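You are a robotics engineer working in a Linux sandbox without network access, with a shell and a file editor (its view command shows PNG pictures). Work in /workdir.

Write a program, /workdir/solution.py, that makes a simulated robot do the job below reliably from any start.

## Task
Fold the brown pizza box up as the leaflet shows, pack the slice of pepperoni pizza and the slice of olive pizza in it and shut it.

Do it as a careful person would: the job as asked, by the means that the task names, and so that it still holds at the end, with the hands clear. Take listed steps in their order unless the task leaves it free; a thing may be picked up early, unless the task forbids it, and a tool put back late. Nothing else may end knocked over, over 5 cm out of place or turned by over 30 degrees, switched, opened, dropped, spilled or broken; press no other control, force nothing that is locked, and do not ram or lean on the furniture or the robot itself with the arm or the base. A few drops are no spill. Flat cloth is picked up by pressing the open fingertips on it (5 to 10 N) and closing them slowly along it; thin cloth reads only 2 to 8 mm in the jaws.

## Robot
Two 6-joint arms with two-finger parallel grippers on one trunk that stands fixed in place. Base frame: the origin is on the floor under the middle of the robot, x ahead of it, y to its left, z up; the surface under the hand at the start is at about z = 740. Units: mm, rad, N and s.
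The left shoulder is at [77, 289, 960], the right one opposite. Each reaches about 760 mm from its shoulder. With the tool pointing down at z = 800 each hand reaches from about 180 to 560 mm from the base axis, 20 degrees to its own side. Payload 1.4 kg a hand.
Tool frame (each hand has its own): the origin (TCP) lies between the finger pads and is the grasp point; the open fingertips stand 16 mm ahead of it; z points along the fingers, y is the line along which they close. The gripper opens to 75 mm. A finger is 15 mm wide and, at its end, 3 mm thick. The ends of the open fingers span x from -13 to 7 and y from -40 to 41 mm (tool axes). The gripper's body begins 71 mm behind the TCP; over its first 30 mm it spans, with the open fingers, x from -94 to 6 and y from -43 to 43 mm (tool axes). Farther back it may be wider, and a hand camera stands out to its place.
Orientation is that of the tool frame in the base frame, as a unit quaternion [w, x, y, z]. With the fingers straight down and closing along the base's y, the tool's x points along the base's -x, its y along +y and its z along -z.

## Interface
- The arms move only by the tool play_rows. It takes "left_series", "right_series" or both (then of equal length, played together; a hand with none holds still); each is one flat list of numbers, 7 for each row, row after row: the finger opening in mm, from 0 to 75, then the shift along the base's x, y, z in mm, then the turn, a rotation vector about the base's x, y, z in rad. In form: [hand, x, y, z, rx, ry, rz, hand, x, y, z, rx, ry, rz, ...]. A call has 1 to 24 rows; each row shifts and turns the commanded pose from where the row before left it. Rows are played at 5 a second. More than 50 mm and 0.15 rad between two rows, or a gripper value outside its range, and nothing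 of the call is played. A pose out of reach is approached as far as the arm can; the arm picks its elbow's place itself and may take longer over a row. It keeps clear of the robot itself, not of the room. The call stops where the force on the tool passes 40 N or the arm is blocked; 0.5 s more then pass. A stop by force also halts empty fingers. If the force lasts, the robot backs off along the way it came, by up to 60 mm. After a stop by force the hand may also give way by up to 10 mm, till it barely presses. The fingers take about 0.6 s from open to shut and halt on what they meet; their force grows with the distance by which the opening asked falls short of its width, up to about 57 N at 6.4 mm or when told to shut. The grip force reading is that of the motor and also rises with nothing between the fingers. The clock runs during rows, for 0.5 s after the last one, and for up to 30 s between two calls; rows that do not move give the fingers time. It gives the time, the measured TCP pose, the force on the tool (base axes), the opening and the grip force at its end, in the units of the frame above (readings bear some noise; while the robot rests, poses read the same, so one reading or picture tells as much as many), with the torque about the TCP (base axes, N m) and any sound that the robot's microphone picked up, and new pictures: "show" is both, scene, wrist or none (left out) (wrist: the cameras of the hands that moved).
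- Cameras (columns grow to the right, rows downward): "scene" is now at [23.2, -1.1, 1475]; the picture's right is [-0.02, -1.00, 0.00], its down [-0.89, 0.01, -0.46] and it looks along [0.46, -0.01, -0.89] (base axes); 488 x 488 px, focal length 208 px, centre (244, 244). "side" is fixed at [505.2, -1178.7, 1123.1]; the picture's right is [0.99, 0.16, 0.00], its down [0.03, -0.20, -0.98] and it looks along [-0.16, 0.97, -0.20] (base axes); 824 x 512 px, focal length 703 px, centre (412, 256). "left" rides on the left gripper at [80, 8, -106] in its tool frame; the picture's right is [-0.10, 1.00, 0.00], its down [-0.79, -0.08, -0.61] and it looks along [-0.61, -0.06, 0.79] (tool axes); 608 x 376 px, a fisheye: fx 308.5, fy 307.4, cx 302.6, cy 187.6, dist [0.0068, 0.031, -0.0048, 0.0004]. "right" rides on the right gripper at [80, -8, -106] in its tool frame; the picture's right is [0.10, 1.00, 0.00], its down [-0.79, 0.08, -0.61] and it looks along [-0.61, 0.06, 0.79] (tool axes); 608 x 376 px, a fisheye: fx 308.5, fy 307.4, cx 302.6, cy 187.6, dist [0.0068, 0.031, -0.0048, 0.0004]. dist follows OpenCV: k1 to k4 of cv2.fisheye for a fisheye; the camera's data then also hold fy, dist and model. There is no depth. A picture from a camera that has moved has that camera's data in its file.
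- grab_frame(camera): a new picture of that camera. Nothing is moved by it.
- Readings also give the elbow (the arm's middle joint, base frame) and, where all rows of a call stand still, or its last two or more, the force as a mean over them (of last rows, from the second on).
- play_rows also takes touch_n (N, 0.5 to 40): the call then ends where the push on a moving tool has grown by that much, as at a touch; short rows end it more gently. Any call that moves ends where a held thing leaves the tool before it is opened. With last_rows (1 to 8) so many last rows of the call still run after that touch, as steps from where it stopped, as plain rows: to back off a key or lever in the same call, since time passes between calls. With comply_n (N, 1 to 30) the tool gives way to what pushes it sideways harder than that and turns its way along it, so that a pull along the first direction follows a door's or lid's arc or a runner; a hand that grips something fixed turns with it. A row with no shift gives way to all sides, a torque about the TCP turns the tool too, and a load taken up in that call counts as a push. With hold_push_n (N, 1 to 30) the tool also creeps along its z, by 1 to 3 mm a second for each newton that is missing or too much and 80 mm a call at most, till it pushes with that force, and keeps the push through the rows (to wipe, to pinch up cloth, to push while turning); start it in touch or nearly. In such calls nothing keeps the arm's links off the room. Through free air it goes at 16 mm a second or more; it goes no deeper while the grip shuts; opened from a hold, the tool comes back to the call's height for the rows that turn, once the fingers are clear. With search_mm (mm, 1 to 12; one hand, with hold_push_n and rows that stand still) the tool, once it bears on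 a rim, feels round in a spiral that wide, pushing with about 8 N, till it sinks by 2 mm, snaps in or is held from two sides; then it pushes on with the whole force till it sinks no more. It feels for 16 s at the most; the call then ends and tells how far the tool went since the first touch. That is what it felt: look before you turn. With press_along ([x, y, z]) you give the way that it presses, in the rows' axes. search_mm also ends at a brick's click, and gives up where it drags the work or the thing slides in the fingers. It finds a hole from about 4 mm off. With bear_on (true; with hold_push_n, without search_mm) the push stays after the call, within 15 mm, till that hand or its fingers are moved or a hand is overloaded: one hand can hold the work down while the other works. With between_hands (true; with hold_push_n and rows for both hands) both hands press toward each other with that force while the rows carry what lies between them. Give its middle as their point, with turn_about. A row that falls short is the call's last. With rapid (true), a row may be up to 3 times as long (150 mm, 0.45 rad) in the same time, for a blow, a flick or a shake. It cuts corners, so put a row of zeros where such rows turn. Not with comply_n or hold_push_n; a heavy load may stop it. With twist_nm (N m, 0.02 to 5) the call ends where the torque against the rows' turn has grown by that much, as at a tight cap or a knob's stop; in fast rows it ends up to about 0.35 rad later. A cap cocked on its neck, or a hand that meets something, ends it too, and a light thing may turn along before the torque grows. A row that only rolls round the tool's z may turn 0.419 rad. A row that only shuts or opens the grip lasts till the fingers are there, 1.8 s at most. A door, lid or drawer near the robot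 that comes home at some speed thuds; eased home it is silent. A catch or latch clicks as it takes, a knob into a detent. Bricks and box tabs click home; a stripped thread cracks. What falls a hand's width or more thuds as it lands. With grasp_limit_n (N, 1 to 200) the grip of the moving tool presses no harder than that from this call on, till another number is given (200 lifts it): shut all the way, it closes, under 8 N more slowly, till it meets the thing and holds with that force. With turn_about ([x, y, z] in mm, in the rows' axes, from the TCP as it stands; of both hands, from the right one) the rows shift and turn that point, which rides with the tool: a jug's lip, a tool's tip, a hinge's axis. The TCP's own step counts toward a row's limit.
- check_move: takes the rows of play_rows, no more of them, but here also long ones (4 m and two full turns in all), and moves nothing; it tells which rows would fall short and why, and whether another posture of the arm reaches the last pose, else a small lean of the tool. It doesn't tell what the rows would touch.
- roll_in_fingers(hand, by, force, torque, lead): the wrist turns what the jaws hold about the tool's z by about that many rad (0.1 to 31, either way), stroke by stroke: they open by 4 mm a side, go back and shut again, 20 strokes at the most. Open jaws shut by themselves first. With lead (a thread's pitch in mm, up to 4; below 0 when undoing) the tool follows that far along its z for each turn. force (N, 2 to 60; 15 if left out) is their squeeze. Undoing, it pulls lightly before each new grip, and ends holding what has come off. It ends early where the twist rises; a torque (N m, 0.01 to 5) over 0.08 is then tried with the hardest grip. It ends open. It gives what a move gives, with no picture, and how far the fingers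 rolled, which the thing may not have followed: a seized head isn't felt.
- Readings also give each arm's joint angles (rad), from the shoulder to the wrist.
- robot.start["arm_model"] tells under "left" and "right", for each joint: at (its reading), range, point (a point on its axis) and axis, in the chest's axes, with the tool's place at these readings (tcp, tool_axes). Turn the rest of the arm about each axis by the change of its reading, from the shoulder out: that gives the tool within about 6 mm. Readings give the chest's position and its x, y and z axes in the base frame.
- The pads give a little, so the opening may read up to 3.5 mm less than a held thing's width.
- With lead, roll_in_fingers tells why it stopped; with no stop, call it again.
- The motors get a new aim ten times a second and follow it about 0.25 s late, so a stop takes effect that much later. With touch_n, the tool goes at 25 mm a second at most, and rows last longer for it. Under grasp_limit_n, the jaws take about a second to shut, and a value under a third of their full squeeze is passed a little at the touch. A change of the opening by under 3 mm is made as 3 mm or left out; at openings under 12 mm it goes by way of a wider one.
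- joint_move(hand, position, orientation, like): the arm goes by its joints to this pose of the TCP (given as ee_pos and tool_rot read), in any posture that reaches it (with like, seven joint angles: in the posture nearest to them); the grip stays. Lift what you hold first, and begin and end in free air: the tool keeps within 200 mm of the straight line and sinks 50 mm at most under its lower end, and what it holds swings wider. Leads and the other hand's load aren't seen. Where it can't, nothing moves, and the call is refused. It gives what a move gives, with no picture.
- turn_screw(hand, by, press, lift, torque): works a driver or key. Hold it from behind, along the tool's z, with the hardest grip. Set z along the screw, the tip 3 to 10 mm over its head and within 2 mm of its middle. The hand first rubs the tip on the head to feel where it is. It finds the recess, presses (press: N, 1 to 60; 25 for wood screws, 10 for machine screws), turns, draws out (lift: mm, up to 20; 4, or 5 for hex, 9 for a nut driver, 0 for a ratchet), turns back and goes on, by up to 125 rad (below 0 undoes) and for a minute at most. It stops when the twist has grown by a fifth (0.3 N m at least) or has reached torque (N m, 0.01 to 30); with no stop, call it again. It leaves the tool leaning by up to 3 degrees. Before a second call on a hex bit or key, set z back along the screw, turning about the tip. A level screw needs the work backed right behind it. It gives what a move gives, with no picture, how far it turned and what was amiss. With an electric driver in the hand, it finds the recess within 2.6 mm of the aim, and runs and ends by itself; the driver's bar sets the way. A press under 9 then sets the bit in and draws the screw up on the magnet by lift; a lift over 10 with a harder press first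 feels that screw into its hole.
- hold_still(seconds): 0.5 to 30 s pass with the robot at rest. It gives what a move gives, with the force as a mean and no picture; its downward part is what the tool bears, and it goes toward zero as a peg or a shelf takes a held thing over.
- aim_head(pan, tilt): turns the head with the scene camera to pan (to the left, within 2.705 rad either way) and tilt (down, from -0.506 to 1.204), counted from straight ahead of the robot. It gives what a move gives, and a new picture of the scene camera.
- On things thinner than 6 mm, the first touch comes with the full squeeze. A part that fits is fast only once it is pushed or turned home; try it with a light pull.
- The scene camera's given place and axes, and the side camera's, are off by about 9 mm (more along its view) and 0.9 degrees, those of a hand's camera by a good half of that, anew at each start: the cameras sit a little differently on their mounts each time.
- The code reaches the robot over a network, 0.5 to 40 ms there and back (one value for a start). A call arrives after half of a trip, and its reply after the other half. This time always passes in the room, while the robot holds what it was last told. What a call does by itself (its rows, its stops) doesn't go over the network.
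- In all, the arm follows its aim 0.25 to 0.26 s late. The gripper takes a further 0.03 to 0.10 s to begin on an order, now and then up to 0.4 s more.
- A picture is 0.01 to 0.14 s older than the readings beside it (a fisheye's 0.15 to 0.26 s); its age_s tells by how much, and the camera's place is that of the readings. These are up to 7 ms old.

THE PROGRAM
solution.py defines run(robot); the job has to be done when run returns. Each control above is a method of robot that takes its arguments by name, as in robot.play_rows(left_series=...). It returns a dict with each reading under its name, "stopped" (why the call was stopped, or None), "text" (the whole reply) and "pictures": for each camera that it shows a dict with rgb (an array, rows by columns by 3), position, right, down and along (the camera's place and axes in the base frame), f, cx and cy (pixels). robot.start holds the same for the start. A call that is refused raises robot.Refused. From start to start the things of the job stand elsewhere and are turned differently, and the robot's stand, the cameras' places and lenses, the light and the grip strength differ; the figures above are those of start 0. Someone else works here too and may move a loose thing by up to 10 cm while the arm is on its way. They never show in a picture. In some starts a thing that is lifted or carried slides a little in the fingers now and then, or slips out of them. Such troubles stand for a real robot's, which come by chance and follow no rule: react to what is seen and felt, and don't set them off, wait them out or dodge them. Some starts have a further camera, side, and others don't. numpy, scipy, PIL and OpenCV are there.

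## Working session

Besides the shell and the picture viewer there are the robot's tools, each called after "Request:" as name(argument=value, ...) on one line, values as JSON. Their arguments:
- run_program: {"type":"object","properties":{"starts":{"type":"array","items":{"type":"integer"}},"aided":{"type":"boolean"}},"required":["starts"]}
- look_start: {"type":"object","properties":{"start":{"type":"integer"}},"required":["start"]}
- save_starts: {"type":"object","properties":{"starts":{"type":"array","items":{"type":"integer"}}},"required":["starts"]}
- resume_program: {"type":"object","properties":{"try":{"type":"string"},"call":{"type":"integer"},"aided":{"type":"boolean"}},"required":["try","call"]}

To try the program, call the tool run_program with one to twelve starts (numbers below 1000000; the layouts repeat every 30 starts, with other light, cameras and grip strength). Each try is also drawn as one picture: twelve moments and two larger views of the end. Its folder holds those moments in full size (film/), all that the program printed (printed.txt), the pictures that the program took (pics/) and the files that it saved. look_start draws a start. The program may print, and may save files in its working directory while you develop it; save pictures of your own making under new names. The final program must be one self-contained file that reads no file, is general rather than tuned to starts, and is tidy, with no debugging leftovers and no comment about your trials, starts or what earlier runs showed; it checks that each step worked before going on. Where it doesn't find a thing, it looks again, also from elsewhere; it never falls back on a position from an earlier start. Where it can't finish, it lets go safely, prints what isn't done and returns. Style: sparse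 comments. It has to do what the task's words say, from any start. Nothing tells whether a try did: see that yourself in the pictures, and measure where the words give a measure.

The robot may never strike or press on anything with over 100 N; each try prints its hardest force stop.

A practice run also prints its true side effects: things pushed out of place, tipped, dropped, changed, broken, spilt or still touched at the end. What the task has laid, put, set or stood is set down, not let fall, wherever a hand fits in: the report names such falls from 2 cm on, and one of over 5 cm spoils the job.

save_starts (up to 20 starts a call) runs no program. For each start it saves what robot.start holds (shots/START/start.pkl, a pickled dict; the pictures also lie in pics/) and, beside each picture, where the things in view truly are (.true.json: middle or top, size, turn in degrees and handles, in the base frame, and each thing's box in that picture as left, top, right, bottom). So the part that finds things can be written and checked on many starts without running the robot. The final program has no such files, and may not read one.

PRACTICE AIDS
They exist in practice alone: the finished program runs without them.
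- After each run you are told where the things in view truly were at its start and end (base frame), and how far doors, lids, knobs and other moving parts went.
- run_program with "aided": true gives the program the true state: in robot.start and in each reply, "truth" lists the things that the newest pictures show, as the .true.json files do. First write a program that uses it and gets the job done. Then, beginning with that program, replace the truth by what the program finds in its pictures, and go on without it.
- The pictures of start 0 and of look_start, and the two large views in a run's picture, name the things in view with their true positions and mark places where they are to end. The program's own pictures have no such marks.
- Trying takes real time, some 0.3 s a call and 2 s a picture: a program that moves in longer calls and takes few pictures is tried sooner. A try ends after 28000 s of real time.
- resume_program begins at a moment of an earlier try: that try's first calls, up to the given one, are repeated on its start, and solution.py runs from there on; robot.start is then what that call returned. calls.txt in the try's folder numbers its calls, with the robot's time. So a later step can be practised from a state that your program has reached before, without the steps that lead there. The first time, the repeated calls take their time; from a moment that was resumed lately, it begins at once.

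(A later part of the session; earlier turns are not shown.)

```bash
cd /workdir && wc -l src/* dev/*.py dev/*.sh
```

```text
   263 src/a_geo.py
   155 src/b_arm.py
   160 src/c_find.py
   388 src/c_track.py
   189 src/d_rig.py
   395 src/e_moves.py
   139 src/f_plan.py
   692 src/g_job.py
    12 src/z_run.py
    12 dev/an1.py
    34 dev/an2.py
    14 dev/an3.py
     8 dev/an4.py
    28 dev/an5.py
    29 dev/an6.py
     5 dev/cams.py
    33 dev/dry.py
    44 dev/ev.py
    24 dev/geo.py
   113 dev/harness.py
    37 dev/kin.py
    17 dev/lay.py
    12 dev/ld.py
    18 dev/mont.py
    13 dev/ortho.py
    19 dev/ortho2.py
    10 dev/sub.py
    13 dev/sv.py
    13 dev/t1.py
    38 dev/t2.py
     7 dev/t3.py
    19 dev/t4.py
    21 dev/t5.py
     6 dev/t6.py
    23 dev/t7.py
    19 dev/tr.py
    12 dev/trb.py
    85 dev/vis0.py
     1 dev/last.sh
     3 dev/lg.sh
     2 dev/log.sh
     2 dev/log2.sh
     3 dev/mk.sh
     2 dev/sum.sh
  3132 total
```

```bash
cd /workdir && cat src/a_geo.py src/b_arm.py
```

```text
import re
from collections import namedtuple
from contextlib import suppress
from functools import cached_property
from itertools import product

import cv2
import numpy as np
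from scipy.ndimage import gaussian_filter
from scipy.optimize import least_squares
from scipy.spatial.transform import Rotation

TABLE = 740.0
CARD = 2.8
TIP = 16.0
EAR_FOLD = 168
JOINTS = [0, 1, 3, 4, 5, 6]
X, Y, Z = np.eye(3)
DOWN = np.diag([-1.0, 1.0, -1.0])
rad, deg, norm = np.radians, np.degrees, np.linalg.norm


class Failed(Exception):
    pass


class OutOfReach(Failed):
    pass


def vec(*values):
    return np.array(values, float)


def unit(v):
    return v / (norm(v, axis=-1, keepdims=True) + 1e-12)


def cross(a, b):
    a, b = np.asarray(a), np.asarray(b)
    return a[..., [1, 2, 0]] * b[..., [2, 0, 1]] - a[..., [2, 0, 1]] * b[..., [1, 2, 0]]


def dot(a, b):
    return (a * b).sum(-1)


def turn(axis, angle):
    x, y, z = axis
    k = np.array([[0, -z, y], [z, 0, -x], [-y, x, 0.0]])
    return np.eye(3) + np.sin(angle) * k + (1 - np.cos(angle)) * k @ k


def rot_exp(v):
    angle = norm(v)
    return turn(v / angle, angle) if angle > 1e-12 else np.eye(3)


def rot_log(r):
    v = vec(r[2, 1] - r[1, 2], r[0, 2] - r[2, 0], r[1, 0] - r[0, 1]) / 2
    s, c = norm(v), (np.trace(r) - 1) / 2
    if c < -0.99:
        return Rotation.from_matrix(r).as_rotvec()
    return v if s < 1e-9 else v * np.arctan2(s, c) / s


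def wrap(angle):
    return (angle + np.pi) % (2 * np.pi) - np.pi


def slope(radial, angle):
    return radial * np.sin(angle)[..., None] + Z * np.cos(angle)[..., None]


class Chain:
    """Nominal kinematics of one arm for stacks of poses; the end frame is at the fingertips."""

    UPPER, FORE, CRANK, WRIST = 264.0, 252.2, 0.2402, vec(-44.1, 0, -182.3)
    # Balls that cover the hand: place in the tool frame, radius, and the finger they ride on.
    HAND = np.array([[x, side * y, z, radius, side * rides] for x, y, z, radius, rides in [
        (0, 1, -6, 7, 1), (-14, 6, -45, 20, 1), (1, 53, -76, 12, 0), (-89, 53, -76, 12, 0),
        (-44, 38, -85, 26, 0), (-70, 0, -85, 26, 0), (-18, 0, -85, 26, 0), (-44, 0, -130, 30, 0),
        (45, 0, -135, 10, 0), (87, 0, -139, 20, 0), (-44, 0, -182, 36, 0)]
        for side in ((1, -1) if y else (1,))], float)
    RADII = np.r_[HAND[:, 3], 37, 52, 43, 43, 43, 45, 45, 43, 43]

    def __init__(self, start, side):
        model = start["arm_model"][side]
        points = np.array(model["point"]) + start["chest position"]
        self.low, self.high = np.array(model["range"])[JOINTS].T
        self.sign, self.foot = 1 if side == "left" else -1, vec(*points[0, :2], points[1, 2])

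    def frames(self, q):
        swing, lift, bend, nod, tilt, roll = np.moveaxis(q, -1, 0)
        radial = np.stack([np.cos(swing), -self.sign * np.sin(swing), 0 * swing], -1)
        across, pitch = cross(Z, radial), lift + bend + nod
        shoulder = self.foot + 20 * radial
        elbow = shoulder + self.UPPER * slope(radial, lift)
        knuckle = elbow + self.FORE * slope(radial, lift + bend - self.CRANK)
        way, out = slope(radial, pitch), slope(radial, pitch - np.pi / 2)
        z = way * np.sin(tilt)[..., None] - self.sign * across * np.cos(tilt)[..., None]
        x = self.sign * cross(z, out) * np.sin(roll)[..., None] - out * np.cos(roll)[..., None]
        r, wrist, zero = np.stack([x, cross(z, x), z], -1), knuckle + 74 * way, 0 * z
        points = np.stack([self.foot + zero, shoulder, elbow, knuckle, wrist, wrist], -2)
        axes = np.stack([zero - self.sign * Z, across, across, across,
                         self.sign * out, -self.sign * z], -2)
        return wrist - r @ self.WRIST, r, points, axes

    def pose(self, q):
        return self.frames(q)[:2]

    def torques(self, q, push):
        p, _, points, axes = self.frames(q)
        return dot(axes, cross(p[..., None, :] - points, push[..., None, :3]) + push[..., None, 3:])

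    def balls(self, q, opening):
        p, r, points, axes = self.frames(q)
        hand = self.HAND[:, :3] + np.multiply.outer(opening, self.HAND[:, 4:] * Y / 2)
        shoulder, elbow, knuckle, wrist = (points[..., i, :] for i in (1, 2, 3, 4))
        fore = 0.944 * (elbow - knuckle) + 0.231 * cross(axes[..., 2, :], elbow - knuckle)
        arm = [wrist + 64 * self.sign * axes[..., 4, :]]
        arm += [knuckle + fore * t for t in np.linspace(0, 1, 5)]
        arm += [elbow + (shoulder - elbow) * t for t in (0, 0.25, 0.5)]
        return np.concatenate([p[..., None, :] + hand @ r.swapaxes(-1, -2), np.stack(arm, -2)], -2)

    def solve(self, p, r):
        """Joint angles, and the reach (mm) that is left."""
        wrist = p + r @ self.WRIST
        radial, z = unit((wrist - self.foot) * vec(1, 1, 0)), r[..., 2]
        pitch = np.arctan2(dot(z, radial), z[..., 2]) % (2 * np.pi)
        out = slope(radial, pitch - np.pi / 2)
        span = wrist - 74 * slope(radial, pitch) - self.foot - 20 * radial
        length, upper, fore = norm(span, axis=-1), self.UPPER, self.FORE
        bend = np.arccos(np.clip((length ** 2 - upper ** 2 - fore ** 2) / (2 * upper * fore), -1, 0.97))
        lift = (np.arctan2(dot(span, radial), span[..., 2])
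                - np.arctan2(fore * np.sin(bend), upper + fore * np.cos(bend)))
        bend = bend + self.CRANK
        q = [-self.sign * np.arctan2(radial[..., 1], radial[..., 0]), lift, bend,
             pitch - lift - bend, np.arccos(np.clip(self.sign * dot(z, cross(radial, Z)), -1, 1)),
             self.sign * np.arctan2(dot(r[..., 0], cross(z, out)), -dot(r[..., 0], out))]
        return np.stack(q, -1), upper + fore - length


class View:
    """One picture with its lens and its camera's pose."""

    def __init__(self, picture, name):
        self.name, self.rgb = name, np.asarray(picture["rgb"])
        self.p = vec(*picture["position"])
        axes = np.array([picture["right"], picture["down"], picture["along"]], float)
        self.r = Rotation.from_matrix(axes.T).as_matrix()
        self.given = self.p, self.r
        self.focal = vec(picture["f"], picture.get("fy", picture["f"]))
        self.centre = vec(picture["cx"], picture["cy"]) - 0.5
        self.fisheye = picture.get("model") == "fisheye"
        self.dist = np.r_[np.ravel(picture.get("dist", [])), np.zeros(5)]
        self.smooth = cv2.GaussianBlur(self.rgb.astype("f4"), (0, 0), 0.7)
        self.warmth, self.light = self.smooth[..., 0] - self.smooth[..., 2], self.smooth.mean(2)
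        self.free = np.ones(self.rgb.shape[:2], "u1")

    @cached_property
    def tint(self):
        """Above 0 for card and wood, below 0 for other things, 0 where it is too dark to tell."""
        red, blue = self.smooth[..., 0], self.smooth[..., 2]
        warm = self.warmth / (red + blue + 10)
        plain = min(np.percentile(warm[red >= min(60, red.max())], 12), 0.12)
        tint = (warm - plain - np.interp(red, [235, 255], [0.15, 0.08])) / 0.06
        return np.where((red > 60) | (tint > 0.9), tint, 0) * self.free

    @cached_property
    def brown(self):
        return np.clip(self.tint, -1, 1)

    def bend(self, angle):
        return angle * np.polyval([*self.dist[3::-1], 1], angle * angle)

    def pixel(self, points):
        c = (points - self.p) @ self.r
        if self.fisheye:
            radius = np.hypot(c[..., 0], c[..., 1]) + 1e-9
            flat = c[..., :2] * (self.bend(np.arctan2(radius, c[..., 2])) / radius)[..., None]
        else:
            flat = c[..., :2] / np.maximum(c[..., 2:], 1e-3)
        return flat * self.focal + self.centre

    def ray(self, pixels):
        flat = (np.asarray(pixels, float) - self.centre) / self.focal
        radius = norm(flat, axis=-1, keepdims=True) + 1e-9
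        angles = np.linspace(0, 1.6, 400)
        angle = np.interp(radius, self.bend(angles), angles) if self.fisheye else np.arctan(radius)
        return np.concatenate([flat / radius * np.sin(angle), np.cos(angle)], -1) @ self.r.T

    def ground(self, pixels, height):
        ray = self.ray(pixels)
        return self.p + ray * (height - self.p[2]) / np.minimum(ray[..., 2:], -1e-3)

    def inside(self, pixels, border=3):
        rows, cols = self.rgb.shape[:2]
        return ((pixels >= border) & (pixels <= vec(cols, rows) - 1 - border)).all(-1)

    def pick(self, image, points, outside=0.0):
        pixels = self.pixel(points)
        inside = self.inside(pixels, 0)
        index = np.round(pixels * inside[..., None]).astype(int)
        return np.where(inside, image[index[..., 1], index[..., 0]], outside)

    def paint(self, image, points, value):
        points = points[unit(points - self.p) @ self.r[:, 2] > 0.1]
        if len(points):
            cv2.fillConvexPoly(image, cv2.convexHull(np.int32(self.pixel(points) + 0.5)), value)


def mirrored(half):
    return half + [(-x, y) for x, y in half[::-1]]


def cut_panels():
    """name: parent, a point on the crease, the way out from it, outline (flat, anticlockwise)."""
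    panels = {
        "base": (None, (0, 0), (0, 0), mirrored([(86.5, -91.5), (86.5, 91.5)])),
        "front": ("base", (0, -91.5), (0, -1), mirrored([(88, -139.7), (88, -91.5)])),
        "top": ("front", (0, -139.7), (0, -1), mirrored([(84, -146.5), (84, -139.7)])),
        "inner": ("top", (0, -146.5), (0, -1), mirrored(
            [(30, -191), (32, -193.7), (64, -193.7), (65.5, -191), (81.7, -191), (84, -146.5)])),
        "back": ("base", (0, 91.5), (0, 1), mirrored([(86.3, 91.5), (86.3, 139.7)])),
        "lid": ("back", (0, 139.7), (0, 1), mirrored([(82, 139.7), (82, 312.8)])),
        "flap": ("lid", (0, 312.8), (0, 1), mirrored([(78, 312.8), (66, 353.5)])),
    }
    paired = {
        "side": ("base", (86.5, 0), (1, 0),
                 [(86.5, -88.3), (134.7, -88.3), (134.7, 88.3), (86.5, 88.3)]),
        "front ear": ("side", (111, -88.3), (0, -1),
                      [(90, -146.5), (124, -146.5), (133, -129), (133, -88.3), (90, -88.3)]),
        "back ear": ("side", (111, 88.3), (0, 1),
                     [(89.7, 88.3), (132.7, 88.3), (132.7, 124.5), (123.5, 144), (89.7, 144)]),
        "wing": ("lid", (82, 238), (1, 0),
                 [(82, 146.5), (90, 148.3), (100, 154), (107, 162.5), (113, 172), (122, 191),
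                  (122, 290.5), (82, 306.4)]),
    }
    for sign in (1, -1):
        for name, (parent, point, out, outline) in paired.items():
            panels[name, sign] = (
                (parent, sign) if parent in paired else parent,
                (sign * point[0], point[1]), (sign * out[0], out[1]),
                [(sign * x, y) for x, y in outline[::sign]])
    return {name: (parent, vec(*point, 0), vec(*out, 0), np.c_[outline, np.zeros(len(outline))])
            for name, (parent, point, out, outline) in panels.items()}


PANELS = cut_panels()
HINGES = list(PANELS)[1:]


def panel_frames(place, angles):
    """Each panel's frame; with no place, in the box's own frame."""
    frames = {"base": (np.zeros(3), np.eye(3)) if place is None else
              (vec(place[0], place[1], TABLE + CARD / 2), turn(Z, place[2]))}
    for name, angle in zip(HINGES, angles):
        parent, point, out, _ = PANELS[name]
        p, r = frames[parent]
        own = r @ turn(cross(out, Z), angle)
        frames[name] = p + r @ point - own @ point, own
    return frames
LINK_MASS = vec(1.47, 0.98, 0.47, 0.40, 0.75)
STIFFNESS = vec(80, 80, 80, 10, 10, 10) * 1e3
JOINT_MARGIN = vec(0.1, 0.1, 0.1, 0.08, 0.1, 0.06)
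HOME = vec(0.4, 0.7, 1.5, 0.9, 1.57, 0.0)


class Arm:
    """One arm: its error model, its planned rows, and the pose that it was last told."""

    # Joint offsets, joint gains, backlash, shift of the base, shift and turn of the camera.
    MEAN = np.r_[np.zeros(12), vec(-3, -1, 0, -1, 0, -1.5) / 1e3, np.zeros(9)]
    SPREAD = np.r_[vec(20, 25, 25, 45, 45, 50) / 1e3, np.full(6, 0.01), np.full(6, 0.0012),
                   2, 2, 4, np.full(3, 6.0), np.full(3, 0.009)]

    def __init__(self, start, side):
        self.side, self.sign = side, 1 if side == "left" else -1
        self.chain = Chain(start, side)
        self.errors = self.MEAN.copy()
        self.read(start)
        self.told = self.chain.pose(self.q)
        self.q_told, self.q_plan = self.q.copy(), self.q.copy()
        self.drift, self.trail, self.rows = np.zeros(6), np.zeros((2, 6)), []
        self.opening, self.push, self.load = 75.0, np.zeros(6), None
        view = View(start["pictures"][side], side)
        w, x, y, z = start[side + "_tool_rot"]
        r = Rotation.from_quat([x, y, z, w]).as_matrix()
        self.mount = r.T @ (view.p - start[side + "_ee_pos"]) - TIP * Z, r.T @ view.r

    def read(self, reply):
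        self.q = np.array(reply[self.side + "_joint angles"])[JOINTS]
        self.width = reply[self.side + "_width"]
        self.force = vec(*reply.get(self.side + "_mean force", reply[self.side + "_force"]))

    def true_joints(self, q, errors):
        return q + errors[:6] + errors[6:12] * (q - HOME) + errors[12:18] * self.drift

    def pose(self, q=None, errors=None):
        errors = self.errors if errors is None else errors
        p, r = self.chain.pose(self.true_joints(self.q if q is None else q, errors))
        return p + errors[18:21], r

    def lag(self):
        return self.pose(self.q_plan)[0] - self.pose()[0]

    def balls(self, q, opening=None):
        opening = self.opening if opening is None else opening
        return self.chain.balls(self.true_joints(q, self.errors), opening) + self.errors[18:21]

    def camera(self, q=None, errors=None):
        errors = self.errors if errors is None else errors
        p, r = self.pose(q, errors)
        return p + r @ (self.mount[0] + errors[21:24]), r @ rot_exp(errors[24:]) @ self.mount[1]

    def solve(self, p, r):
        """Joint readings for stacked true poses, and the room (rad) to the nearest limit."""
        e, chain = self.errors, self.chain
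        q, spare = chain.solve(p - e[18:21], r)
        q = (q - self.true_joints(np.zeros(6), e)) / (1 + e[6:12])
        room = np.minimum(q - chain.low, chain.high - q) - JOINT_MARGIN
        return q, np.minimum(room.min(-1), (spare - 6) / 100)

    def dead_band(self, q):
        """How far each joint trails its aim through friction."""
        p, r, points, axes = self.chain.frames(q)
        centres = np.vstack([(points[1:4] + points[2:5]) / 2, points[5], p + r @ vec(-35, 0, -100)])
        load = abs(LINK_MASS @ cross(centres - points[1], 9.81e-3 * Z) @ axes[1])
        return vec(5, 3 + 2.1 * load, 15, 13, 10, 9) / 1e3

    def lead(self, q):
        band = self.dead_band(q) + np.where(self.drift > 0, *self.trail)
        return self.drift * band + self.chain.torques(q, self.push) / STIFFNESS

    def last_aim(self):
        return self.rows[-1][0] if self.rows else self.q_told

    def add_aim(self, aim):
        aim = np.clip(aim, self.chain.low + 0.03, self.chain.high - 0.03)
        last = self.last_aim()
        (p0, r0), (p1, r1) = self.chain.pose(last), self.chain.pose(aim)
        count = int(max(norm(p1 - p0) / 45, norm(rot_log(r1 @ r0.T)) / 0.135)) + 1
        self.rows += [(last + (aim - last) * (i + 1) / count, self.opening) for i in range(count)]

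    def add(self, q):
        self.drift = np.clip(self.drift + (q - self.q_plan) / 0.002, -1, 1)
        self.q_plan = q
        self.add_aim(q + self.lead(q))

    def line(self, p=None, r=None, opening=None, push=None, step=30.0, rows=1):
        """Plan a straight move of the fingertips; push is the force to press with at its end."""
        p0, r0 = self.pose(self.q_plan)
        p, r = p0 if p is None else p, r0 if r is None else r
        spin = rot_log(r @ r0.T)
        pushes = self.push, self.push if push is None else np.r_[push, 0, 0, 0][:6]
        openings = self.opening, self.opening if opening is None else opening
        harder = norm(pushes[1][:3]) - norm(pushes[0][:3])
        count = int(np.ceil(max(rows, norm(p - p0) / step, norm(spin) / 0.11, harder / 3)))
        for t in np.arange(1, count + 1) / count:
            self.push = pushes[0] + (pushes[1] - pushes[0]) * t
            self.opening = openings[0] + (openings[1] - openings[0]) * t
            q, room = self.solve(p0 + (p - p0) * t, rot_exp(spin * t) @ r0)
            if room < -0.25:
                raise Failed(f"a pose is out of the {self.side} arm's reach")
            self.add(q)

    def shift(self, by, **options):
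        self.line(self.pose(self.q_plan)[0] + by, **options)

    def withdraw(self, distance, opening=None):
        """Stop pressing, open, and draw the fingers back along themselves."""
        self.line(push=np.zeros(3), rows=2)
        if opening is not None:
            self.grip(opening)
        self.shift(-distance * self.pose(self.q_plan)[1][:, 2], step=15)

    def retreat(self):
        """Let go and draw back as far as the arm can, along the fingers and then upward."""
        with suppress(Failed):
            self.withdraw(30, min(75, self.width + 25) if self.width > 1.5 else None)
        with suppress(Failed):
            self.shift(45 * Z, step=15)

    def grip(self, opening, rows=3):
        self.opening = opening
        self.wait(rows)

    def wait(self, rows):
        self.rows += [(self.last_aim(), self.opening)] * rows

    def trim(self):
        """Learn from what the joints still lack, and plan a row that takes it up."""
        error = self.q_plan - self.q
        self.trail += np.array([self.drift > 0.9, self.drift < -0.9]) * error * self.drift
        self.trail = np.clip(self.trail, -0.4 * self.dead_band(self.q), 0.6 * self.dead_band(self.q))
        self.drift = np.where(np.abs(error) > 0.003, np.sign(error), self.drift)
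        self.add_aim(self.q_plan + self.lead(self.q_plan))

    def series(self, count):
        self.wait(max(0, count - len(self.rows)))
        values = []
        for self.q_told, opening in self.rows[:count]:
            p, r = self.chain.pose(self.q_told)
            shift = p - TIP * r[:, 2] - self.told[0] + TIP * self.told[1][:, 2]
            values += [np.clip(opening, 0, 75), *shift, *rot_log(r @ self.told[1].T)]
            self.told = p, r
        del self.rows[:count]
        return [float(v) for v in values]

    def resume(self, rows):
        """Go on with these rows from where a stop has left the arm."""
        aim, opening = rows[0]
        self.rows = [(q, opening) for q in np.linspace(self.q_told, aim, 9)[1:]] + rows[1:]

    def forget_plan(self):
        self.rows, self.push, self.drift = [], np.zeros(6), np.zeros(6)
        self.q_plan = self.q.copy()
```

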